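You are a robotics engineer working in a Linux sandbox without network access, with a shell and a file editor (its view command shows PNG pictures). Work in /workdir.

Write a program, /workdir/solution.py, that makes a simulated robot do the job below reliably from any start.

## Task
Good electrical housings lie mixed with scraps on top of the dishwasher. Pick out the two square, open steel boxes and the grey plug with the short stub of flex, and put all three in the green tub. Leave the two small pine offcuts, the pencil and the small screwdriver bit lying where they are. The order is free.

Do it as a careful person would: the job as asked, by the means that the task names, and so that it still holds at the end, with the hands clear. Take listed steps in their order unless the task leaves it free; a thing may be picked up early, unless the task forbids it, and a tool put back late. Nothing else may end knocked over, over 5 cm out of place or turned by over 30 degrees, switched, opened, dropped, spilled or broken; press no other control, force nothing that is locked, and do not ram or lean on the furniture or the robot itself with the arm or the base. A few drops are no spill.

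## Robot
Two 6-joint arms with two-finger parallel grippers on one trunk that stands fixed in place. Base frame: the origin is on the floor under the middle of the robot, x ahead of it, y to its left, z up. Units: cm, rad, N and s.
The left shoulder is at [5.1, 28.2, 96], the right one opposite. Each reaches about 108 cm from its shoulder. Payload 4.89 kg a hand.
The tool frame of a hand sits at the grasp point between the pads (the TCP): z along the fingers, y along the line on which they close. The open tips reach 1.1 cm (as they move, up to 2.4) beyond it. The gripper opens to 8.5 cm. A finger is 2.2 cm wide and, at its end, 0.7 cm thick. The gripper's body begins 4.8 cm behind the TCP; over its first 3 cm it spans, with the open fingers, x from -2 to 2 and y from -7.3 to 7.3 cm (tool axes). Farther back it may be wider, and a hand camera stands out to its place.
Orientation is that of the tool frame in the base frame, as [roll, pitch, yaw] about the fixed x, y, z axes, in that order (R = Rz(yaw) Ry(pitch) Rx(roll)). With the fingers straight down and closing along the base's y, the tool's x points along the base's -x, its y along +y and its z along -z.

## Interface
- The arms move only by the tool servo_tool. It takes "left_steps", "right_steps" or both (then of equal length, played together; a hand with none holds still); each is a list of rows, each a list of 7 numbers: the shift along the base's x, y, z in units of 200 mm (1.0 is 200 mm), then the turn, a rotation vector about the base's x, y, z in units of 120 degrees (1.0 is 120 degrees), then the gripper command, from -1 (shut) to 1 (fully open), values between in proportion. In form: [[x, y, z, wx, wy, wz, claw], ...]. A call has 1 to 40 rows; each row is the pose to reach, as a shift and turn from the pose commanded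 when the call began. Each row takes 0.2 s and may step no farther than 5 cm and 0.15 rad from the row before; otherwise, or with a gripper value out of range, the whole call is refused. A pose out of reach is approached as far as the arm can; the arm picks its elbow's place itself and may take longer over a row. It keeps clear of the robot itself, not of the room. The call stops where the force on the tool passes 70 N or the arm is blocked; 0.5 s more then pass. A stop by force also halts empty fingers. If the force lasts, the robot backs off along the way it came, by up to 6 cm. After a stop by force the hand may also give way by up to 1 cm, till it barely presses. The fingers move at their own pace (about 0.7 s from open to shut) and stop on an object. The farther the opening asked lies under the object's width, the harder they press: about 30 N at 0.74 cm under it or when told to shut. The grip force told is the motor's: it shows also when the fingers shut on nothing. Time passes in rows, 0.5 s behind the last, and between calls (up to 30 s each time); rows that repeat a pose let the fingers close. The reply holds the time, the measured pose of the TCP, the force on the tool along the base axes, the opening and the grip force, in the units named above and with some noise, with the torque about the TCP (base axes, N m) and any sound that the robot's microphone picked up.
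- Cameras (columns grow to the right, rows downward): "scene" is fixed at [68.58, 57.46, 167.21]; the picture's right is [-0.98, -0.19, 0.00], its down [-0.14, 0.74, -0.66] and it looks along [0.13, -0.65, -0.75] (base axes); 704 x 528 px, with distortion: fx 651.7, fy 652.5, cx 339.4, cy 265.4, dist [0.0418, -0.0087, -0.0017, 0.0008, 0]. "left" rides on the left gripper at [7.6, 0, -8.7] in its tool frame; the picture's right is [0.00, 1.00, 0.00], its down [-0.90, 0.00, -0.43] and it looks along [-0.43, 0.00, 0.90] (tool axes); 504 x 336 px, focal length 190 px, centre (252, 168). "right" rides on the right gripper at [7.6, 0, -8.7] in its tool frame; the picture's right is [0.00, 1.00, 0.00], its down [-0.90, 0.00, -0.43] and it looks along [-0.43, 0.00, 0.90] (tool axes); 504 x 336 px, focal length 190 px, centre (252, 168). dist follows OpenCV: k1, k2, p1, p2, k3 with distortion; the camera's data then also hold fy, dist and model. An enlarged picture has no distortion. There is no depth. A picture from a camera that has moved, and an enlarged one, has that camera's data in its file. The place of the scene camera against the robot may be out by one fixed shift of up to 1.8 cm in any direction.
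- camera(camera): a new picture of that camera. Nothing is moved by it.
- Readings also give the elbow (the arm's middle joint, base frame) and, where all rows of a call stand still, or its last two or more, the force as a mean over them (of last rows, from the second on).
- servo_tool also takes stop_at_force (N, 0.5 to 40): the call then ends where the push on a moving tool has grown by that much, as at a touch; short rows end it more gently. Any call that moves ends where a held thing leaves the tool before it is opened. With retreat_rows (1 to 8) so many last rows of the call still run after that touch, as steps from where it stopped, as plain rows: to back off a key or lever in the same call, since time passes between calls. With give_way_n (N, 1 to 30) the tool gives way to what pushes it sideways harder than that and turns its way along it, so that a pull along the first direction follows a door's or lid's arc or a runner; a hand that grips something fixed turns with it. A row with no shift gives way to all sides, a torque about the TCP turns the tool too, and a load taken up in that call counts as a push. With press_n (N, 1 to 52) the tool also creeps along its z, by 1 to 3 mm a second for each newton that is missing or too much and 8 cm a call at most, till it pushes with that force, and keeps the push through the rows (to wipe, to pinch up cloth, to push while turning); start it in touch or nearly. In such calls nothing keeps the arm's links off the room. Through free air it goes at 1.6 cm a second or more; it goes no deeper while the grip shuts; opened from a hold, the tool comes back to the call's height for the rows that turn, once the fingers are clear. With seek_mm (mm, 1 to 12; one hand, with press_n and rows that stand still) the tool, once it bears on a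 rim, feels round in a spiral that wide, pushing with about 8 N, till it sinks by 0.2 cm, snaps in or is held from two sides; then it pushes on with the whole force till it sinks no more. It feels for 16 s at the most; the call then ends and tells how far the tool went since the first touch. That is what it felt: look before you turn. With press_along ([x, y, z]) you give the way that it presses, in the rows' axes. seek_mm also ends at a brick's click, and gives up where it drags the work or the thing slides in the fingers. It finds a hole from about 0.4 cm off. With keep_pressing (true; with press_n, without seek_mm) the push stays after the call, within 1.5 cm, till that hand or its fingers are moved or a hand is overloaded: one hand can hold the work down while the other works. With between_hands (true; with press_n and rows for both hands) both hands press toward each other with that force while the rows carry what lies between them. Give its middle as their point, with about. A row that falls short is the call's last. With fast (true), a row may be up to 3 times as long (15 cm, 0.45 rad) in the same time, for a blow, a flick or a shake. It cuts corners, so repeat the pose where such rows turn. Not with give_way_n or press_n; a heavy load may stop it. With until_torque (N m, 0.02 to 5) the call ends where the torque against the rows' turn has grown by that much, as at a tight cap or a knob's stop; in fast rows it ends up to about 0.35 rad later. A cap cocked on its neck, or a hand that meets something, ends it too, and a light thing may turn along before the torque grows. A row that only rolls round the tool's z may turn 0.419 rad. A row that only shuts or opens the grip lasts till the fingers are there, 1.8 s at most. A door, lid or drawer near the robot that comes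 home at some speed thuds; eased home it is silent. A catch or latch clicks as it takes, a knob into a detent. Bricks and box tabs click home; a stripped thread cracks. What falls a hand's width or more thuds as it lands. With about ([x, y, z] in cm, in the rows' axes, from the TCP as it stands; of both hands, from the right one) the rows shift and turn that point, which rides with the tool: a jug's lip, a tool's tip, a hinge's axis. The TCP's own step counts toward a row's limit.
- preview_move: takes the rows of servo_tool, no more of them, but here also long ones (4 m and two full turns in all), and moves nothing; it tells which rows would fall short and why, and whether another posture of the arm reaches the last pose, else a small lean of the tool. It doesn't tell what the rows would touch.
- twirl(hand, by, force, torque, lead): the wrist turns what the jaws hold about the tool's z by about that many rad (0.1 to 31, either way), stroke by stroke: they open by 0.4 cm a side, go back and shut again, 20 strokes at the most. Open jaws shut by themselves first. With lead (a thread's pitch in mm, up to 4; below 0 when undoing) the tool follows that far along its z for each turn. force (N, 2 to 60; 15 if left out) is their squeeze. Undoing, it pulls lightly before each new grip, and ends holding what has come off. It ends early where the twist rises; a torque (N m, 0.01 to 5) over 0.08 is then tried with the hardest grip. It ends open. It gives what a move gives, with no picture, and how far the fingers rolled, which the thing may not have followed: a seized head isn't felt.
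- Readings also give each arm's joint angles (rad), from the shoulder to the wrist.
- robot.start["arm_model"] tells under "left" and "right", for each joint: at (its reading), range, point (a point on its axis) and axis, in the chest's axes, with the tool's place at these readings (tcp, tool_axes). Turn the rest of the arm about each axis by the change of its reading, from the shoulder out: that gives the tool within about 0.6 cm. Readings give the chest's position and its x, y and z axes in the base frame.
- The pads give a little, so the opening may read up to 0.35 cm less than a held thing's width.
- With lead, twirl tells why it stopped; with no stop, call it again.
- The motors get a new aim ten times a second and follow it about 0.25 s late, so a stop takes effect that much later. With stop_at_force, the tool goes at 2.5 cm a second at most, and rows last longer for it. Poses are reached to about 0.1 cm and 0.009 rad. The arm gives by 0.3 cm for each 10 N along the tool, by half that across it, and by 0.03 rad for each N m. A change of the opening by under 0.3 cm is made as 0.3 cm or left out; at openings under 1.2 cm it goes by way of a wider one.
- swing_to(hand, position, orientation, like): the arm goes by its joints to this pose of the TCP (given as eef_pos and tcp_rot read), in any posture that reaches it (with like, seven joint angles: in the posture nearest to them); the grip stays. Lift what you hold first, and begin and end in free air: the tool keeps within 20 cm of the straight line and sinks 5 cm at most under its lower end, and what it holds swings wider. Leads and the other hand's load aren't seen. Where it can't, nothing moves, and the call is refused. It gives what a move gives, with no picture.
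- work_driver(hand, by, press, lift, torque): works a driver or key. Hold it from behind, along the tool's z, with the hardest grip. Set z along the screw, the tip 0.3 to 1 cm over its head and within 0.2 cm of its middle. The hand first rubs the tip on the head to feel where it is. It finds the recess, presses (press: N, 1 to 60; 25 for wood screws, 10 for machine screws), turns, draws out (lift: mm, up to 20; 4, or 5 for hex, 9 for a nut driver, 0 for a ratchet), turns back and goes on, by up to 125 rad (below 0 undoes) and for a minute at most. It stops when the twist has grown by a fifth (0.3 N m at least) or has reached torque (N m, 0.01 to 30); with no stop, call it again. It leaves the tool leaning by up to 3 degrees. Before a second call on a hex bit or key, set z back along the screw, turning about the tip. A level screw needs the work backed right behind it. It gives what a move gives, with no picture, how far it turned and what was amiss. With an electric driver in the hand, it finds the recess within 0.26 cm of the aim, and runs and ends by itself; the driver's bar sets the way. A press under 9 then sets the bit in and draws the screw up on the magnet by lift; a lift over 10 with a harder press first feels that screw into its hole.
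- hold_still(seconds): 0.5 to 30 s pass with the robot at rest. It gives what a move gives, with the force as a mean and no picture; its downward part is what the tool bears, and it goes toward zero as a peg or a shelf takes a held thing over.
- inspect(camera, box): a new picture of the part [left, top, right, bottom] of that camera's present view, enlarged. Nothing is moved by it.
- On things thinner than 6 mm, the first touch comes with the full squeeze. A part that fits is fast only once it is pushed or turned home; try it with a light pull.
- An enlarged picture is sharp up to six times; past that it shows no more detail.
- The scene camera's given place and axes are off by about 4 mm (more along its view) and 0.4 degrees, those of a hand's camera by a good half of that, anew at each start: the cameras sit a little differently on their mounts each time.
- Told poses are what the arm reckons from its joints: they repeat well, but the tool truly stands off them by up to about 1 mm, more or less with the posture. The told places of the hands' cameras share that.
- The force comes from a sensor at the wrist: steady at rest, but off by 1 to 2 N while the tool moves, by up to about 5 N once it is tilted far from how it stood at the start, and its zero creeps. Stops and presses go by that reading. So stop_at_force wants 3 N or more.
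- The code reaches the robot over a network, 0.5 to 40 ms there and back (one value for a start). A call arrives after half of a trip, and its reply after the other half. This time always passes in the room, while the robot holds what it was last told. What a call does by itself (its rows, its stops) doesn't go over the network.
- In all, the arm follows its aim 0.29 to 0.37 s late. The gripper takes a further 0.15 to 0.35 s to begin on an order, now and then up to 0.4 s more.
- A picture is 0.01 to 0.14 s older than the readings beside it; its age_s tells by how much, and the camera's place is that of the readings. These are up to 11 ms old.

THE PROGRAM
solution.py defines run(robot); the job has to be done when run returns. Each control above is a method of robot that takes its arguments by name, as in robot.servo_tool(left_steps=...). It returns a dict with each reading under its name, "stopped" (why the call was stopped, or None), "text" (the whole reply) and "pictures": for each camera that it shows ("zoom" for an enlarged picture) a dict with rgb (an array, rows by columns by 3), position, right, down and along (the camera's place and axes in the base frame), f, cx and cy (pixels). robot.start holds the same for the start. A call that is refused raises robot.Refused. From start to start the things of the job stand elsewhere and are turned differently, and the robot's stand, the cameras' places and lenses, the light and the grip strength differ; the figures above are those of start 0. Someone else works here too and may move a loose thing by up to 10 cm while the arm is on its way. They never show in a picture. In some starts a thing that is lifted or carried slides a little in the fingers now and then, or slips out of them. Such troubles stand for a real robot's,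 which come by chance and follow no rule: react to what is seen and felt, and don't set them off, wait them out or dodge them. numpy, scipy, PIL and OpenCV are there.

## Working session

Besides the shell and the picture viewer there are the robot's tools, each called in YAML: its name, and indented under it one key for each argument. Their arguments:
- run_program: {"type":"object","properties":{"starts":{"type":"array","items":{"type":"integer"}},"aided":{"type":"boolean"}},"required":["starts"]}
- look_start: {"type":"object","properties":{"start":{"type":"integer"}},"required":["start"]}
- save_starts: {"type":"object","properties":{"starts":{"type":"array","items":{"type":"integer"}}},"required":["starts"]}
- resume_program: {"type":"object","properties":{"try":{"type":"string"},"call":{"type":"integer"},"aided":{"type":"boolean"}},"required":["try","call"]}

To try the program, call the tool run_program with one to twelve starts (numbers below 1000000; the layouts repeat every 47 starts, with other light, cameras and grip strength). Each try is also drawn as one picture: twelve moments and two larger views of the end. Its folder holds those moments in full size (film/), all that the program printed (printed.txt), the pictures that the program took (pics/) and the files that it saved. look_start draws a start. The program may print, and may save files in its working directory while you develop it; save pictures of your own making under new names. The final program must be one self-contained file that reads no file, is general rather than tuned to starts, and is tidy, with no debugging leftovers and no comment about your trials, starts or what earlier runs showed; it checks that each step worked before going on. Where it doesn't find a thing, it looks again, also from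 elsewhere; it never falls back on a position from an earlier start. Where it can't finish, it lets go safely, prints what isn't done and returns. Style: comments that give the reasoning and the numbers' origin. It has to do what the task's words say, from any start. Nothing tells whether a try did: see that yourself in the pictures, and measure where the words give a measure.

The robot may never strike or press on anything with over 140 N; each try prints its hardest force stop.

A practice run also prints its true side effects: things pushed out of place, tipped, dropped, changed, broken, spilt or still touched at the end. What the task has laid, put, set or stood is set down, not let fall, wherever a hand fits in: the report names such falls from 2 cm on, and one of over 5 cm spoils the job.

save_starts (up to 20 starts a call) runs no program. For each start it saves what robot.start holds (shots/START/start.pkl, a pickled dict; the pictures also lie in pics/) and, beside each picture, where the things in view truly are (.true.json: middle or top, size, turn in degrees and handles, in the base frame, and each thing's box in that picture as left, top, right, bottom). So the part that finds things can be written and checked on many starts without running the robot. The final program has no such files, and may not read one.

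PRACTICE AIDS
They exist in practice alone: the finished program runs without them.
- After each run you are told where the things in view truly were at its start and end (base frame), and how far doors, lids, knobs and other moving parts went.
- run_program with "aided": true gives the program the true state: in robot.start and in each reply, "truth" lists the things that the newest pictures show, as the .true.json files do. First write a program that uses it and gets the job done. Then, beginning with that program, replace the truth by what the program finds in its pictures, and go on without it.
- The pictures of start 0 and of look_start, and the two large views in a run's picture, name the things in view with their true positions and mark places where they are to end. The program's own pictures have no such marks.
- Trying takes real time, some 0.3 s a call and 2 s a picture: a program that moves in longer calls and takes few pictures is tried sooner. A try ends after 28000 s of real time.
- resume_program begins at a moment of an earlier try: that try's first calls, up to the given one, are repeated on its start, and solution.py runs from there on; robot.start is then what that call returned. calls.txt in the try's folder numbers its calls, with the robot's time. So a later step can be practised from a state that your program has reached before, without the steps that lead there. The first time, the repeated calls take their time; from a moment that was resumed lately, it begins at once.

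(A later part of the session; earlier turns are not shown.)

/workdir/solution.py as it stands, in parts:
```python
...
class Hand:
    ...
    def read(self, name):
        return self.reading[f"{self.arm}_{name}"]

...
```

```bash
cd /workdir && sed -n 850,1260p solution.py
```

```text
        if stopped or gap(self.tool, compose(places)[-1])[0] > 1.0:
            raise Setback(f"the {self.arm} hand did not get where it was sent ({stopped})")

    def straight(self, tool, step):
        self.go(decompose(self.arm, tool), step)

    def feel(self, tool, step, force=TOUCH):
        """Move straight to a pose, but only till something is touched; tells whether it was."""
        return bool(self.follow(decompose(self.arm, tool), step, stop_at_force=force))

    def come_in(self, tool):
        """Move along the fingers to a pose, the last part by feel; tells whether it got there."""
        self.straight(tool @ pose(z=-6), LOADED_STEP)
        self.feel(tool, NEAR_STEP)
        return gap(self.tool, tool)[0] < DEPTH_SLACK

    def set_opening(self, opening):
        self.opening = opening
        self.play(np.array([self.tool] * 3))

    def let_go(self):
        self.kind = None
        self.set_opening(self.grip.release)

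    def look(self, box=None):
        """A view of the hand's camera; with a box, of that part enlarged."""
        if box is None:
            picture = self.robot.camera(camera=self.arm)["pictures"][self.arm]
        else:
            picture = self.robot.inspect(camera=self.arm, box=box)["pictures"]["zoom"]
        covering = finger_parts(self.read("width")) + self.load
        return View(picture, [apply(self.tool, part) for part in covering])

    def look_at(self, point, radius):
        """An enlarged view of a ball round a point."""
        camera = self.tool @ pose(*CAMERA) @ CAMERA_AXES
        x, y, depth = apply(np.linalg.inv(camera), [point])[0]
        half = np.array([1.5, 1]) * min(PICTURE_HALF[1], FOCAL_LENGTH * radius / depth)
        middle = np.clip(PICTURE_HALF + FOCAL_LENGTH * np.array([x, y]) / depth,
                         half, 2 * PICTURE_HALF - half)
        return self.look([int(edge) for edge in (*(middle - half), *(middle + half))])


# ---------------------------------------------------------------------------- the job

WANTED = ["box", "box", "plug"]     # the light plug goes in last, on top
# Scores of a match.  A thing in plain view gives 0.7 to 0.9, and 0.5 in dim light or half
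# hidden; the bare top gives about 0.3, and the dark patches on the front rail up to 0.6.
CLEAR, CONFIRMED, LIKELY, POSSIBLE = 0.65, 0.5, 0.45, 0.33
EASY_GRIP = 1.7     # above a kind's cheapest grip: pitched by 20 degrees and tight, no worse
MOVED = 9.0         # with the margin for travel, more than anything gets moved by others
TUB_MARGIN = 0.6    # to the tub's walls: twice the error of a hand camera's place
NEW_IN_TUB = 12.0   # square cm: half the face of the plug, the smallest of the three
WIDTH_SLACK = 0.6   # of a grip: the pads give by up to 0.35 cm, and a thing may sit askew
MAX_STEPS, MAX_SETBACKS = 60, 10    # in all, and in a row
# x, y (toward the arm's own side), z and lean of the TCP, for the front and the back of the top.
SURVEY_PLACES = np.array([(72, 17, 116, 4), (88, 14, 113, 22)])
# The middle and half the depth of each quarter of the top and each half of the front rail, on
# which a fallen thing may have come to rest.
SEARCH_AREAS = [(35, 13, 0, 15), (12, 13, 0, 15), (12, -14, 0, 15), (35, -14, 0, 15),
                (-4, -14, RAIL_HEIGHT, 6), (-4, 13, RAIL_HEIGHT, 6)]


class Job:
    def __init__(self, robot):
        self.hands = [Hand(robot, arm) for arm in ("right", "left")]
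        self.bay = self.tub = self.inside = None
        self.things, self.scraps, self.contents = [], [], []
        self.missing = list(WANTED)         # what is not yet in the tub
        self.carried = None                 # the thing picked up last, as it lay, till it is in
        self.failures = collections.Counter()       # of each grip
        self.setbacks = 0                   # since the last thing went into the tub
        self.searches = 0                   # that have shown nothing clear
        self.surveyed = self.tub_doubted = False

    # ------------------------------------------------------------------ getting about

    def solids(self, but=None):
        solids = [solid for thing in self.things if thing is not but for solid in thing.solids]
        if self.bay is not None:
            solids += furniture(self.bay)
        if self.tub is not None:
            solids += tub_solids(self.tub) + [apply(self.tub, part) for part in self.contents]
        return solids

    def travel_room(self):
        """The room with wide margins; the tub may have been moved since it was last seen."""
        solids = self.solids()
        if self.tub is not None:
            solids.append(apply(self.tub, tub_corners() * [*(1 + MOVED / TUB_HALF), 1]))
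        return Room(solids, 2.0, TOP + SCRAP_HEIGHT)

    def travel(self, hand, goal):
        """Take a hand somewhere, after the other one has left the top."""
        for other in self.hands:
            if other is not hand and goal is not hand.rest and gap(other.tool, other.rest)[0] > 10:
                self.travel(other, other.rest)
        ends = [decompose(hand.arm, tool) for tool in (hand.tool, goal)]
        hand.go(route(hand.arm, *ends, hand.bulk, self.travel_room()),
                LOADED_STEP if hand.kind else FREE_STEP)

    def nearest_hand(self, point):
        return min(self.hands, key=lambda hand: math.dist(BASE[hand.arm], point[:2]))

    @property
    def placer(self):
        """The hand that reaches into the tub."""
        return self.nearest_hand(self.tub[:3, 3])

    # ------------------------------------------------------------------ looking

    def look_down(self, hand, point, height, radius):
        self.travel(hand, viewpoint(hand.arm, point, height, hand.bulk, self.travel_room()))
        return hand.look_at(point, radius)

    def survey(self):
        """Find everything anew, from two places over each half of the top."""
        views = []
        # While setbacks go on, every other survey is made from other places.
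        shift = [(0, 0, 0, 0), (-5, -6, 4, 4), (3, 3, 2, 5)][self.setbacks // 2 % 3]
        for hand in self.hands:
            hand.opening, inward = FULL_OPENING, INWARD[hand.arm]
            for x, y, z, lean in SURVEY_PLACES + shift:
                self.travel(hand, pose(x, -inward * y, z, ry=-lean) @ FINGERS_DOWN)
                # The part of the picture above the fingers, toward the middle of the top.
                views.append(hand.look([84 + 30 * inward, 0, 420 + 30 * inward, 224]))
        if self.bay is None:
            self.bay = find_bay(views)
        if self.bay is None:
            raise Setback("the dishwasher's top is not seen")
        middle = self.bay @ pose(*BAY_MIDDLE)
        if not self.locate_tub(views, middle):
            raise Setback("the tub is not seen")
        self.things = []
        self.note_things(views, middle, BAY_HALF, LIKELY)
        for view in views:
            view.hide([apply(self.tub, tub_corners())]
                      + [solid for thing in self.things for solid in thing.solids])
        self.scraps = find_scraps(views, self.bay)
        self.surveyed = True

    def search(self):
        """Look steeply down on one area after another, for what the survey has not shown."""
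        for x, y, z, depth in SEARCH_AREAS:
            frame = self.bay @ pose(x, y, z)
            hand = self.nearest_hand(frame[:3, 3])
            view = self.look_down(hand, frame[:3, 3], 32 + 5 * self.searches, 22)
            least_score = POSSIBLE if self.searches else LIKELY
            self.note_things([view], frame, (depth, 16), CLEAR if z else least_score)
            if self.things:
                break
        if all(thing.score < CLEAR for thing in self.things):
            self.searches += 1

    def on_top(self, name):
        return sum(thing.kind.name == name for thing in self.things)

    def note_things(self, views, frame, span, least_score):
        """Add what the views show on the top; unusual ways of lying count for what is missing."""
        for view in views:
            view.hide([apply(self.tub, tub_corners()[12:])])    # its mouth: that is done with
        found = [thing for name, (usual, *others) in KINDS.items()
                 for kind in [usual] + (others if name in self.missing else [])
                 for thing in find_things(views, kind, frame, span, WANTED.count(name) + 1)]
        # The pale bracket and the rails can look like a part of a thing; none lies in them.
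        fixed = Room(furniture(self.bay) + tub_solids(self.tub), 0.5)
        found = [thing for thing in found if fixed.lift(thing.pose, [(0, 0, 0)]) < 0.1]
        # A box that shows its lugs is upright, though its rim alone may score higher.
        found.sort(key=lambda thing: 0.1 * thing.kind.least_cost - thing.score)
        for thing in found:
            name = thing.kind.name
            expected = WANTED if thing.kind is KINDS[name][0] else self.missing
            if (thing.score > least_score and self.on_top(name) < expected.count(name)
                    and all(gap(thing.pose, other.pose)[0] > 4 for other in self.things)):
                self.things.append(thing)
                self.missing += [name] * (self.on_top(name) - self.missing.count(name))
        base = BASE[self.placer.arm]
        self.things.sort(key=lambda thing: (WANTED.index(thing.kind.name),
                                            math.dist(thing.pose[:2, 3], base)))

    def locate_tub(self, views, around):
        """Update the tub's pose; its two ends look alike, so they keep their names."""
        tub = find_tub(views, around)
        if tub is not None:
            turned = self.tub is not None and gap(tub, self.tub)[1] > 90
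            self.tub = tub @ pose(rz=180) if turned else tub
        return tub is not None

    def look_at_tub(self, hand):
        """Measure the tub from straight above; if it has moved, also from higher up."""
        for height, radius in ((18, 15), (22, 25), (18, 15)):
            before = self.tub
            view = self.look_down(hand, apply(before, [(0, 0, TUB_HEIGHT)])[0], height, radius)
            if self.locate_tub([view], before) and gap(self.tub, before)[0] < 2.5:
                return view
        raise Setback("the tub is not where it stood")

    def look_into_tub(self):
        """Note what lies in the tub; gives the square cm that have changed since last time."""
        self.placer.opening = FULL_OPENING
        view = self.look_at_tub(self.placer)
        before, (self.inside, self.contents) = self.inside, tub_contents(view, self.tub)
        # A spot has changed if its red has by a third; the map has 25 spots a square cm.
        return 0 if before is None else (np.abs(self.inside - before) > 0.3).sum() / 25

    # ------------------------------------------------------------------ handling

    def best_grip(self, hand, thing, grips):
        """The cheapest grip that fits, and its cost; a tight fit and past failures add to it."""
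        solids = self.solids(but=thing)
        # A scrap may be only a shadow, and the fingers feel their way; so it forbids no grip.
        rooms = {0.0: Room(solids + self.scraps, 1.2), 0.6: Room(solids + self.scraps, 0.5),
                 2.5: Room(solids, 0.5), 4.0: Room(solids, 0.1)}
        best, least = None, math.inf
        for grip in grips:
            twist = posture(hand.arm, thing.pose @ grip.tool)[1]
            cost = grip.cost + 0.4 * self.failures[grip] + abs(twist) / 2000
            for extra, room in rooms.items():
                if cost + extra < least and grip_fits(hand.arm, thing.pose, grip, room):
                    best, least = grip, cost + extra
        return best, least

    def aim(self, hand, thing, grip):
        """Stand before a grip and measure the thing from there; tells whether it still fits."""
        name, hand.opening = thing.kind.name, grip.opening
        self.failures[grip] += 1    # taken back when the thing has been set down
        self.travel(hand, thing.pose @ grip.tool @ pose(z=-HOVER))
        view = hand.look_at(thing.pose[:3, 3], 12)
        seen = find_again(view, thing.kind, thing.pose)
        # A slanting view hides some marks, so less is asked of a match just where the thing lay.
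        if seen.score < (POSSIBLE if gap(seen.pose, thing.pose)[0] < 1 else CONFIRMED):
            raise Setback(f"the {name} is not where it lay")
        # This view shows little of the tub, so the survey that follows a doubt has the last word.
        self.tub_doubted = not (self.tub_doubted or tub_unmoved(view, self.tub))
        if self.tub_doubted:
            raise Setback("the tub seems to have been moved")
        thing.pose = corrected(view, thing.pose, seen.pose)
        return grip_fits(hand.arm, thing.pose, grip, Room(self.solids(but=thing), 0.1))

    def pick(self, hand, thing, grip):
        """Grip a thing that the hand is aimed at, and lift it off."""
        name, goal = thing.kind.name, thing.pose @ grip.tool
        trouble = f"the fingers met something on the way to the {name}"
        if hand.come_in(goal):
            hand.set_opening(0)
            narrowest = max(grip.width - WIDTH_SLACK, grip.width / 2)
            # A box that was moved at the last moment may be caught by another of its walls.
            if (narrowest < hand.read("width") < grip.width + WIDTH_SLACK
                    and not lies_elsewhere(hand.look(), thing)):
                self.things.remove(thing)
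                hand.kind, hand.grip, self.carried = thing.kind, grip, thing
                hand.straight(pose(z=2) @ hand.tool, NEAR_STEP)
                return
            hand.set_opening(grip.opening)
            trouble = f"the fingers did not close on the {name} as planned"
        hand.straight(goal @ pose(z=-HOVER), LOADED_STEP)
        raise Setback(trouble)

    def draw_near(self, thing):
        """Slide a thing toward the robot, if a hook reaches it."""
        hand = self.nearest_hand(thing.pose[:3, 3])
        hook = self.best_grip(hand, thing, thing.kind.hooks)[0]
        if hook is not None and self.aim(hand, thing, hook):
            if hand.come_in(thing.pose @ hook.tool):
                slide = clearest_slide(hand.arm, thing, self.solids(but=thing) + self.scraps)
                hand.feel(slide @ hand.tool, NEAR_STEP, 2 * TOUCH)  # allows for the friction
            hand.straight(pose(z=BOX_HEIGHT) @ hand.tool @ pose(z=-3), NEAR_STEP)   # off the rim

    def lay_down(self, hand, frame):
        """Lay the held thing on the top at this pose."""
        thing, goal = Thing(hand.kind, frame, 1.0), frame @ hand.grip.tool
        self.travel(hand, pose(z=SCRAP_HEIGHT + HEADROOM) @ goal)
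        hand.feel(pose(z=-0.3) @ goal, TOUCH_STEP)
        hand.let_go()
        self.things.insert(0, thing)
        hand.straight(hand.tool @ pose(z=-HOVER), LOADED_STEP)
        return thing

    def plan_release(self, hand, kind, grip, margin):
        """Where to let go in the tub; the first box leaves room on the floor for the second."""
        keep_free = 2 * BOX_HALF + margin if self.missing.count("box") > 1 else 0
        room = Room(self.solids(), margin)
        return lowest_release(hand.arm, kind, grip, self.tub, room, keep_free)

    def put_in_tub(self, hand, goal):
        """Lower the held thing into the tub by feel; after a miss, try again with more room."""
        kind, margin, steady = hand.kind, TUB_MARGIN, False
        pile = TOP + TUB_WALL + BOX_HEIGHT * (len(WANTED) - len(self.missing))
        for _ in range(5):
            depth = goal[2, 3] - apply(goal, np.vstack(hand.load))[:, 2].min()
            entry = decompose(hand.arm, goal)
            entry[2] = TOP + TUB_HEIGHT + HEADROOM + depth
            self.travel(hand, compose(within_reach(hand.arm, [entry]))[0])
            if steady or tub_unmoved(hand.look(), self.tub):
                above = pose(z=STRAIGHT_IN) @ goal
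                touched = hand.feel(above, NEAR_STEP) or hand.feel(goal, TOUCH_STEP)
                # A touch counts if it comes within half a box's height of the planned depth or
                # of what is already in; higher up it is the tub's rim or wall.
                highest = max(goal[2, 3], pile + depth) + BOX_HEIGHT / 2
                arrived = not touched or hand.tool[2, 3] < highest
                if arrived:
                    hand.let_go()
                way_out = [decompose(hand.arm, above)] if hand.tool[2, 3] < above[2, 3] else []
                hand.go(way_out + [entry], 1.0)
                if arrived:
                    return
                margin += 0.3
            before = self.tub
            self.look_at_tub(hand)
            steady = gap(self.tub, before)[0] < 1.5
            goal = self.plan_release(hand, kind, hand.grip, margin)
        raise Setback(f"the {kind.name} does not go into the tub")

    def choose(self, thing, relayed):
        """The hand and the grip for a thing, if any, and a spot to lay it on to change grips."""
        options = {hand: self.best_grip(hand, thing, thing.kind.grips) for hand in self.hands}
        handiest = min(options, key=lambda hand: options[hand][1])
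        grip = options[handiest][0]
        if grip is None:
            return None, None, None
        own_grip, cost = options[self.placer]
        if own_grip is None or (not relayed and cost > thing.kind.least_cost + EASY_GRIP):
            spot = free_spot(handiest.arm, thing, grip, self.placer.arm, self.bay,
                             self.solids(but=thing) + self.scraps)
            if spot is not None or own_grip is None:
                return handiest, grip, spot
        return self.placer, own_grip, None

    def fetch(self, thing):
        """Bring a thing into the tub, by way of a free spot if the placing hand needs that."""
        name, relayed = thing.kind.name, False
        for _ in range(5):
            hand, grip, spot = self.choose(thing, relayed)
            if grip is None:
                self.draw_near(thing)
                raise Setback(f"no hand could grip the {name} where it lay")
            goal = self.plan_release(hand, thing.kind, grip, TUB_MARGIN) if spot is None else None
            if not self.aim(hand, thing, grip):
                continue
            self.pick(hand, thing, grip)
            if spot is None:
                self.put_in_tub(hand, goal)
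                self.failures[grip] -= 1
                self.look_into_tub()
                if not self.contents:
                    raise Setback(f"the {name} is not seen in the tub")
                self.tick_off(name)
                return
            thing, relayed = self.lay_down(hand, spot), True
            self.failures[grip] -= 1
        raise Setback(f"the {name} does not come to lie where it can be gripped well")

    def tick_off(self, name):
        print(f"The {name} is in the tub.")
        self.missing.remove(name)
        self.carried, self.setbacks = None, 0

    def step(self):
        """Do the next part of the job; tells whether there is nothing more to try."""
        holder = next((hand for hand in self.hands if hand.kind), None)
        if holder:
            self.lay_down(holder, self.carried.pose)
        elif not self.surveyed:
            self.survey()
            name = self.carried and self.carried.kind.name
            if self.on_top(name) < self.missing.count(name) and self.look_into_tub() > NEW_IN_TUB:
                self.tick_off(name)     # it left the hand over the tub
        elif self.inside is None:
            self.look_into_tub()
        elif self.things:
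            # A thing that keeps giving trouble must not hold up the others.
            self.fetch(self.things[self.setbacks // 3 % len(self.things)])
            self.surveyed = bool(self.things)   # at the end, see that nothing is left
        elif self.missing and self.searches < 3:
            self.search()
        else:
            return True
        return False

    def withdraw(self):
        """Put down whatever is still held, and take the hands away."""
        for hand in sorted(self.hands, key=lambda hand: hand.kind is None):
            try:
                if hand.kind:
                    try:
                        self.lay_down(hand, self.carried.pose)
                    except Setback:
                        hand.feel(pose(z=TOP - hand.tool[2, 3]) @ hand.tool, TOUCH_STEP)
                        hand.let_go()
                hand.opening = FULL_OPENING
                self.travel(hand, hand.rest)
            except Setback as setback:
                print(f"While withdrawing, {setback}.")


def run(robot):
    job = Job(robot)
    for _ in range(MAX_STEPS):
        try:
            if job.setbacks >= MAX_SETBACKS or job.step():
                break
        except Setback as setback:
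            print(f"Looking again, as {setback}.")
            job.setbacks += 1
            job.surveyed = False
    job.withdraw()
    if job.missing:
        print("Not done. Not known to be in the tub: " + ", ".join(job.missing) + ".")
    else:
        print("Both boxes and the plug are in the tub.")
```

```bash
cd /workdir && cat dev/build.sh && python - <<'E'
import re
s=open('solution.py').read()
t=re.sub(r'(?<!\n)\n\n(# -{20,} )', r'\n\n\n\1', s)
open('solution.py','w').write(t)
import difflib
print(''.join(difflib.unified_diff(s.splitlines(1),t.splitlines(1),n=1)))
E
python -B -c "import solution; print('ok')"; python -m pyflakes solution.py 2>&1 | head; cp solution.py dev/final_d.py; md5sum solution.py
```

```text
cd /workdir; cat src/*.py > dev/sol.py
if [ "$1" = final ]; then grep -v '# DEBUG$' dev/sol.py > solution.py
else sed '/# DEBUG$/s/print(/dbg(/' dev/sol.py > solution.py; cat >> solution.py <<'F'


import builtins
def dbg(*a):
    with open("debug.txt", "a") as f: builtins.print(*a, file=f)
def print(*a):
    dbg(*a)
    if not str(a[0]).startswith("The "): builtins.print(*a)
F
fi
--- 
+++ 
@@ -538,2 +538,3 @@
 
+
 # ---------------------------------------------------------------------------- planning
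@@ -777,2 +778,3 @@
     return min(ways, key=lambda way: (room.lift(way @ thing.pose, underside) > 0).sum())[-1]
+
 

ok
python3.13: No module named pyflakes
aa5e46ee5d2eb8aa48a77bc1bdd88b9c  solution.py
```

run_program:
  starts: [482,483,484,485,486,487,488,489,490,491,492,493]
  aided: false

```text
start 482: the program ran to its end; ended at 282 s after 109 calls; force stops 0; side effects: none; picture: runs/044_start482/film.png
truly, at the start (base frame, cm): single steel back box middle [83.9, 12.7, 82.9], turned 83.0 degrees; green tub middle [105.6, 17.1, 88.4], turned 15.0 degrees; single steel back box middle [97.0, -17.9, 82.9], turned -22.0 degrees; plug with a flex stub middle [80.7, -17.4, 82.4], turned 69.0 degrees
truly, at the end (base frame, cm): single steel back box middle [110.0, 17.3, 83.3], turned -75.0 degrees; green tub middle [105.7, 17.0, 88.4], turned 15.0 degrees; single steel back box middle [102.2, 15.7, 85.2], turned 110.0 degrees; plug with a flex stub middle [99.6, 14.1, 87.6], turned 105.0 degrees
truly, parts that move: built-in dishwasher program dial turns from 0 (shut) to 240 (open) degrees: 0 at the start, 0 to 0 on the way, 0 at the end; built-in dishwasher door turns from 0 (shut) to 88 (open) degrees: -0 at the start, -0 to -0 on the way, -0 at the end; top peninsula drawer slides from 0 (shut) to 400 (open) mm: 0 at the start, 0 to 0 on the way, 0 at the end
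The box is in the tub.
Looking again, as the fingers did not close on the box as planned.
The box is in the tub.
The plug is in the tub.
Both boxes and the plug are in the tub.

start 483: the program ran to its end; ended at 261 s after 96 calls; force stops 0; side effects: none; picture: runs/044_start483/film.png
truly, at the start (base frame, cm): single steel back box middle [78.4, 4.1, 82.9], turned 101.0 degrees; green tub middle [98.1, 7.4, 88.4], turned 84.0 degrees; single steel back box middle [92.1, -23.7, 82.9], turned -70.0 degrees; plug with a flex stub middle [72.8, -21.4, 82.4], turned -102.0 degrees
truly, at the end (base frame, cm): single steel back box middle [99.4, 9.8, 83.3], turned 173.0 degrees; green tub middle [98.1, 7.4, 88.4], turned 84.0 degrees; single steel back box middle [98.7, 10.1, 86.8], turned -6.0 degrees; plug with a flex stub middle [98.5, 5.9, 89.5], turned -6.0 degrees
truly, parts that move: built-in dishwasher program dial turns from 0 (shut) to 240 (open) degrees: 0 at the start, 0 to 0 on the way, 0 at the end; built-in dishwasher door turns from 0 (shut) to 88 (open) degrees: -0 at the start, -0 to -0 on the way, -0 at the end; top peninsula drawer slides from 0 (shut) to 400 (open) mm: 0 at the start, 0 to 0 on the way, 0 at the end
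The box is in the tub.
The box is in the tub.
The plug is in the tub.
Both boxes and the plug are in the tub.

start 484: the program ran to its end; ended at 410 s after 154 calls; force stops 0; side effects: none; picture: runs/044_start484/film.png
truly, at the start (base frame, cm): single steel back box middle [80.3, 3.2, 82.9], turned -20.0 degrees; green tub middle [95.0, 10.9, 88.4], turned 0.0 degrees; single steel back box middle [91.4, -15.1, 82.9], turned -119.0 degrees; plug with a flex stub middle [75.8, -17.8, 82.4], turned 52.0 degrees
truly, at the end (base frame, cm): single steel back box middle [98.7, 11.0, 83.3], turned 87.0 degrees; green tub middle [102.4, 11.8, 88.4], turned 0.0 degrees; single steel back box middle [106.2, 12.6, 83.3], turned 89.0 degrees; plug with a flex stub middle [102.6, 12.3, 86.0], turned -87.0 degrees
truly, parts that move: built-in dishwasher program dial turns from 0 (shut) to 240 (open) degrees: 0 at the start, 0 to 0 on the way, 0 at the end
Looking again, as the tub seems to have been moved.
Looking again, as the box slipped from the left hand.
Looking again, as the box slipped from the left hand.
The box is in the tub.
The box is in the tub.
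Looking again, as the plug slipped from the left hand.
The plug is in the tub.
Both boxes and the plug are in the tub.

start 485: the program ran to its end; ended at 254 s after 93 calls; force stops 0; side effects: none; picture: runs/044_start485/film.png
truly, at the start (base frame, cm): single steel back box middle [79.4, 22.4, 82.9], turned -97.0 degrees; green tub middle [100.0, 16.4, 88.4], turned 0.0 degrees; single steel back box middle [95.5, -20.9, 82.9], turned 42.0 degrees; plug with a flex stub middle [76.5, -15.3, 82.4], turned -49.0 degrees
truly, at the end (base frame, cm): single steel back box middle [103.7, 16.9, 83.3], turned 92.0 degrees; green tub middle [100.0, 16.4, 88.4], turned 0.0 degrees; single steel back box middle [96.1, 17.2, 83.3], turned -90.0 degrees; plug with a flex stub middle [100.2, 17.0, 86.6], turned -93.0 degrees
truly, parts that move: built-in dishwasher program dial turns from 0 (shut) to 240 (open) degrees: 0 at the start, 0 to 0 on the way, 0 at the end; built-in dishwasher door turns from 0 (shut) to 88 (open) degrees: -0 at the start, -0 to -0 on the way, -0 at the end
The box is in the tub.
The box is in the tub.
The plug is in the tub.
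Both boxes and the plug are in the tub.

start 486: the program ran to its end; ended at 358 s after 134 calls; force stops 0; side effects: none; picture: runs/044_start486/film.png
truly, at the start (base frame, cm): single steel back box middle [74.5, 21.2, 82.9], turned 53.0 degrees; green tub middle [100.0, 17.0, 88.4], turned 0.0 degrees; single steel back box middle [106.5, -8.3, 82.9], turned -74.0 degrees; plug with a flex stub middle [73.1, -20.5, 82.4], turned 92.0 degrees
truly, at the end (base frame, cm): single steel back box middle [103.1, 17.6, 83.3], turned -91.0 degrees; green tub middle [100.0, 17.0, 88.4], turned 0.0 degrees; single steel back box middle [100.2, 17.8, 86.8], turned 90.0 degrees; plug with a flex stub middle [101.8, 16.6, 90.4], turned -78.0 degrees
truly, parts that move: built-in dishwasher program dial turns from 0 (shut) to 240 (open) degrees: 0 at the start, 0 to 0 on the way, 0 at the end; top peninsula drawer slides from 0 (shut) to 400 (open) mm: 0 at the start, 0 to 0 on the way, 0 at the end
The box is in the tub.
Looking again, as the fingers did not close on the box as planned.
The box is in the tub.
Looking again, as the fingers met something on the way to the plug.
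The plug is in the tub.
Both boxes and the plug are in the tub.

start 487: the program ran to its end; ended at 265 s after 100 calls; force stops 0; side effects: none; picture: runs/044_start487/film.png
truly, at the start (base frame, cm): single steel back box middle [77.4, 16.7, 82.9], turned 82.0 degrees; green tub middle [101.6, 17.1, 88.4], turned -178.0 degrees; single steel back box middle [96.2, -16.2, 82.9], turned 164.0 degrees; plug with a flex stub middle [83.5, -16.8, 82.4], turned 34.0 degrees
truly, at the end (base frame, cm): single steel back box middle [92.2, 11.3, 83.3], turned 5.0 degrees; green tub middle [94.8, 11.9, 88.4], turned -178.0 degrees; single steel back box middle [92.6, 12.1, 86.8], turned -88.0 degrees; plug with a flex stub middle [92.7, 10.3, 89.7], turned -81.0 degrees
truly, parts that move: built-in dishwasher program dial turns from 0 (shut) to 240 (open) degrees: 0 at the start, 0 to 0 on the way, 0 at the end
Looking again, as the tub seems to have been moved.
The box is in the tub.
The box is in the tub.
The plug is in the tub.
Both boxes and the plug are in the tub.

start 488: the program ran to its end; ended at 320 s after 119 calls; force stops 0; side effects: none; picture: runs/044_start488/film.png
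truly, at the start (base frame, cm): single steel back box middle [75.0, 17.3, 82.9], turned 132.0 degrees; green tub middle [94.2, 12.3, 88.4], turned 101.0 degrees; single steel back box middle [89.7, -25.1, 82.9], turned -10.0 degrees; plug with a flex stub middle [73.5, -18.4, 82.4], turned -168.0 degrees
truly, at the end (base frame, cm): single steel back box middle [87.2, 17.7, 83.3], turned 11.0 degrees; green tub middle [88.1, 13.6, 88.4], turned 100.0 degrees; single steel back box middle [88.8, 10.6, 84.9], turned 11.0 degrees; plug with a flex stub middle [88.3, 11.3, 88.9], turned -155.0 degrees
truly, parts that move: built-in dishwasher program dial turns from 0 (shut) to 240 (open) degrees: 0 at the start, 0 to 0 on the way, 0 at the end; top peninsula drawer slides from 0 (shut) to 400 (open) mm: 0 at the start, 0 to 0 on the way, 0 at the end
Looking again, as the tub seems to have been moved.
Looking again, as the box slipped from the left hand.
The box is in the tub.
The box is in the tub.
The plug is in the tub.
Both boxes and the plug are in the tub.

start 489: the program ran to its end; ended at 274 s after 100 calls; force stops 0; side effects: none; picture: runs/044_start489/film.png
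truly, at the start (base frame, cm): single steel back box middle [81.8, 20.1, 82.9], turned 107.0 degrees; green tub middle [102.1, 14.7, 88.4], turned -90.0 degrees; single steel back box middle [91.0, -13.1, 82.9], turned -160.0 degrees; plug with a flex stub middle [80.0, -24.0, 82.4], turned -169.0 degrees
truly, at the end (base frame, cm): single steel back box middle [102.6, 15.2, 83.3], turned -178.0 degrees; green tub middle [102.1, 14.7, 88.4], turned -90.0 degrees; single steel back box middle [102.3, 14.4, 87.1], turned -178.0 degrees; plug with a flex stub middle [100.0, 16.9, 88.2], turned 0.0 degrees
truly, parts that move: built-in dishwasher program dial turns from 0 (shut) to 240 (open) degrees: 0 at the start, 0 to 0 on the way, 0 at the end; top peninsula drawer slides from 0 (shut) to 400 (open) mm: 0 at the start, 0 to 0 on the way, 0 at the end
The box is in the tub.
The box is in the tub.
The plug is in the tub.
Both boxes and the plug are in the tub.

start 490: the program ran to its end; ended at 245 s after 92 calls; force stops 0; side effects: none; picture: runs/044_start490/film.png
truly, at the start (base frame, cm): single steel back box middle [76.8, 22.3, 82.9], turned -99.0 degrees; green tub middle [95.0, 17.4, 88.4], turned 0.0 degrees; single steel back box middle [74.2, -25.2, 82.9], turned -155.0 degrees; plug with a flex stub middle [76.3, -6.7, 82.4], turned -180.0 degrees
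truly, at the end (base frame, cm): single steel back box middle [99.1, 18.3, 83.3], turned 93.0 degrees; green tub middle [95.0, 17.4, 88.4], turned 0.0 degrees; single steel back box middle [91.2, 18.0, 83.3], turned 90.0 degrees; plug with a flex stub middle [94.9, 18.8, 87.7], turned -104.0 degrees
truly, parts that move: built-in dishwasher program dial turns from 0 (shut) to 240 (open) degrees: 0 at the start, 0 to 0 on the way, 0 at the end; top peninsula drawer slides from 0 (shut) to 400 (open) mm: 0 at the start, 0 to 0 on the way, 0 at the end; built-in dishwasher door turns from 0 (shut) to 88 (open) degrees: -0 at the start, -0 to -0 on the way, -0 at the end
Looking again, as the box slipped from the left hand.
The box is in the tub.
The box is in the tub.
The plug is in the tub.
Both boxes and the plug are in the tub.

start 491: the program ran to its end; ended at 269 s after 98 calls; force stops 0; side effects: none; picture: runs/044_start491/film.png
truly, at the start (base frame, cm): single steel back box middle [70.3, 14.2, 82.9], turned 176.0 degrees; green tub middle [95.4, 16.7, 88.4], turned 164.0 degrees; single steel back box middle [92.7, -24.4, 82.9], turned 125.0 degrees; plug with a flex stub middle [72.8, -16.6, 82.4], turned -71.0 degrees
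truly, at the end (base frame, cm): single steel back box middle [104.9, 12.9, 83.3], turned 75.0 degrees; green tub middle [100.8, 13.7, 88.4], turned 164.0 degrees; single steel back box middle [97.3, 14.9, 83.3], turned -113.0 degrees; plug with a flex stub middle [101.7, 13.1, 86.6], turned -97.0 degrees
truly, parts that move: built-in dishwasher program dial turns from 0 (shut) to 240 (open) degrees: 0 at the start, 0 to 0 on the way, 0 at the end; top peninsula drawer slides from 0 (shut) to 400 (open) mm: 0 at the start, 0 to 0 on the way, 0 at the end; built-in dishwasher door turns from 0 (shut) to 88 (open) degrees: -0 at the start, -0 to -0 on the way, -0 at the end
The box is in the tub.
The box is in the tub.
The plug is in the tub.
Both boxes and the plug are in the tub.

start 492: the program ran to its end; ended at 276 s after 101 calls; force stops 0; side effects: none; picture: runs/044_start492/film.png
truly, at the start (base frame, cm): single steel back box middle [73.5, 14.3, 82.9], turned 147.0 degrees; green tub middle [90.0, 15.6, 88.4], turned -59.0 degrees; single steel back box middle [89.0, -24.1, 82.9], turned -94.0 degrees; plug with a flex stub middle [74.1, -22.5, 82.4], turned 87.0 degrees
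truly, at the end (base frame, cm): single steel back box middle [87.2, 19.2, 83.3], turned -148.0 degrees; green tub middle [89.9, 15.8, 88.4], turned -58.0 degrees; single steel back box middle [92.1, 13.5, 83.3], turned -150.0 degrees; plug with a flex stub middle [88.8, 17.4, 86.3], turned -129.0 degrees
truly, parts that move: built-in dishwasher program dial turns from 0 (shut) to 240 (open) degrees: 0 at the start, 0 to 0 on the way, 0 at the end; built-in dishwasher door turns from 0 (shut) to 88 (open) degrees: -0 at the start, -0 to -0 on the way, -0 at the end; top peninsula drawer slides from 0 (shut) to 400 (open) mm: 0 at the start, 0 to 0 on the way, 0 at the end
The box is in the tub.
The box is in the tub.
The plug is in the tub.
Both boxes and the plug are in the tub.

start 493: the program ran to its end; ended at 235 s after 87 calls; force stops 0; side effects: none; picture: runs/044_start493/film.png
truly, at the start (base frame, cm): single steel back box middle [74.3, 19.7, 82.9], turned -121.0 degrees; green tub middle [92.2, 15.2, 88.4], turned -177.0 degrees; single steel back box middle [86.7, -22.1, 82.9], turned -6.0 degrees; plug with a flex stub middle [74.6, -21.9, 82.4], turned -67.0 degrees
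truly, at the end (base frame, cm): single steel back box middle [83.8, 10.0, 83.3], turned 93.0 degrees; green tub middle [87.5, 10.8, 88.4], turned -177.0 degrees; single steel back box middle [83.4, 9.7, 86.8], turned -86.0 degrees; plug with a flex stub middle [87.5, 12.0, 86.3], turned -98.0 degrees
truly, parts that move: built-in dishwasher program dial turns from 0 (shut) to 240 (open) degrees: 0 at the start, 0 to 0 on the way, 0 at the end; top peninsula drawer slides from 0 (shut) to 400 (open) mm: 0 at the start, 0 to 0 on the way, 0 at the end
Looking again, as the tub seems to have been moved.
The box is in the tub.
The box is in the tub.
The plug is in the tub.
Both boxes and the plug are in the tub.
```

```bash
cd /workdir && ls runs/044_start482; cat > dev/chk.py <<'E'
import sys, math
# start, tub x, y, yaw, then three things (x, y, z), typed from the run's true end positions
def check(rows):
    for s,(tx,ty,a),things in rows:
        c,si=math.cos(math.radians(a)),math.sin(math.radians(a)); out=[]
        for x,y,z in things:
            u,v=(x-tx)*c+(y-ty)*si,-(x-tx)*si+(y-ty)*c
            out.append(f"({u:5.1f},{v:5.1f},{z-81.2:4.1f}){'ok' if abs(u)<8.1 and abs(v)<5.6 and 81.2<z<95.7 else 'BAD'}")
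        print(s,*out)
if __name__=="__main__":
    check([(482,(105.7,17,15),[(110,17.3,83.3),(102.2,15.7,85.2),(99.6,14.1,87.6)]),
(483,(98.1,7.4,84),[(99.4,9.8,83.3),(98.7,10.1,86.8),(98.5,5.9,89.5)]),
(484,(102.4,11.8,0),[(98.7,11,83.3),(106.2,12.6,83.3),(102.6,12.3,86)]),
(485,(100,16.4,0),[(103.7,16.9,83.3),(96.1,17.2,83.3),(100.2,17,86.6)]),
(486,(100,17,0),[(103.1,17.6,83.3),(100.2,17.8,86.8),(101.8,16.6,90.4)]),
(487,(94.8,11.9,-178),[(92.2,11.3,83.3),(92.6,12.1,86.8),(92.7,10.3,89.7)]),
(488,(88.1,13.6,100),[(87.2,17.7,83.3),(88.8,10.6,84.9),(88.3,11.3,88.9)]),
(489,(102.1,14.7,-90),[(102.6,15.2,83.3),(102.3,14.4,87.1),(100,16.9,88.2)]),
(490,(95,17.4,0),[(99.1,18.3,83.3),(91.2,18,83.3),(94.9,18.8,87.7)]),
(491,(100.8,13.7,164),[(104.9,12.9,83.3),(97.3,14.9,83.3),(101.7,13.1,86.6)]),
(492,(89.9,15.8,-58),[(87.2,19.2,83.3),(92.1,13.5,83.3),(88.8,17.4,86.3)]),
(493,(87.5,10.8,-177),[(83.8,10,83.3),(83.4,9.7,86.8),(87.5,12,86.3)])])
E
python dev/chk.py
```

```text
calls.txt
film
film.png
pics
printed.txt
solution.py
482 (  4.2, -0.8, 2.1)ok ( -3.7, -0.3, 4.0)ok ( -6.6, -1.2, 6.4)ok
483 (  2.5, -1.0, 2.1)ok (  2.7, -0.3, 5.6)ok ( -1.4, -0.6, 8.3)ok
484 ( -3.7, -0.8, 2.1)ok (  3.8,  0.8, 2.1)ok (  0.2,  0.5, 4.8)ok
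485 (  3.7,  0.5, 2.1)ok ( -3.9,  0.8, 2.1)ok (  0.2,  0.6, 5.4)ok
486 (  3.1,  0.6, 2.1)ok (  0.2,  0.8, 5.6)ok (  1.8, -0.4, 9.2)ok
487 (  2.6,  0.5, 2.1)ok (  2.2, -0.3, 5.6)ok (  2.2,  1.5, 8.5)ok
488 (  4.2,  0.2, 2.1)ok ( -3.1, -0.2, 3.7)ok ( -2.3,  0.2, 7.7)ok
489 ( -0.5,  0.5, 2.1)ok (  0.3,  0.2, 5.9)ok ( -2.2, -2.1, 7.0)ok
490 (  4.1,  0.9, 2.1)ok ( -3.8,  0.6, 2.1)ok ( -0.1,  1.4, 6.5)ok
491 ( -4.2, -0.4, 2.1)ok (  3.7, -0.2, 2.1)ok ( -1.0,  0.3, 5.4)ok
492 ( -4.3, -0.5, 2.1)ok (  3.1,  0.6, 2.1)ok ( -1.9, -0.1, 5.1)ok
493 (  3.7,  0.6, 2.1)ok (  4.2,  0.9, 5.6)ok ( -0.1, -1.2, 5.1)ok
```

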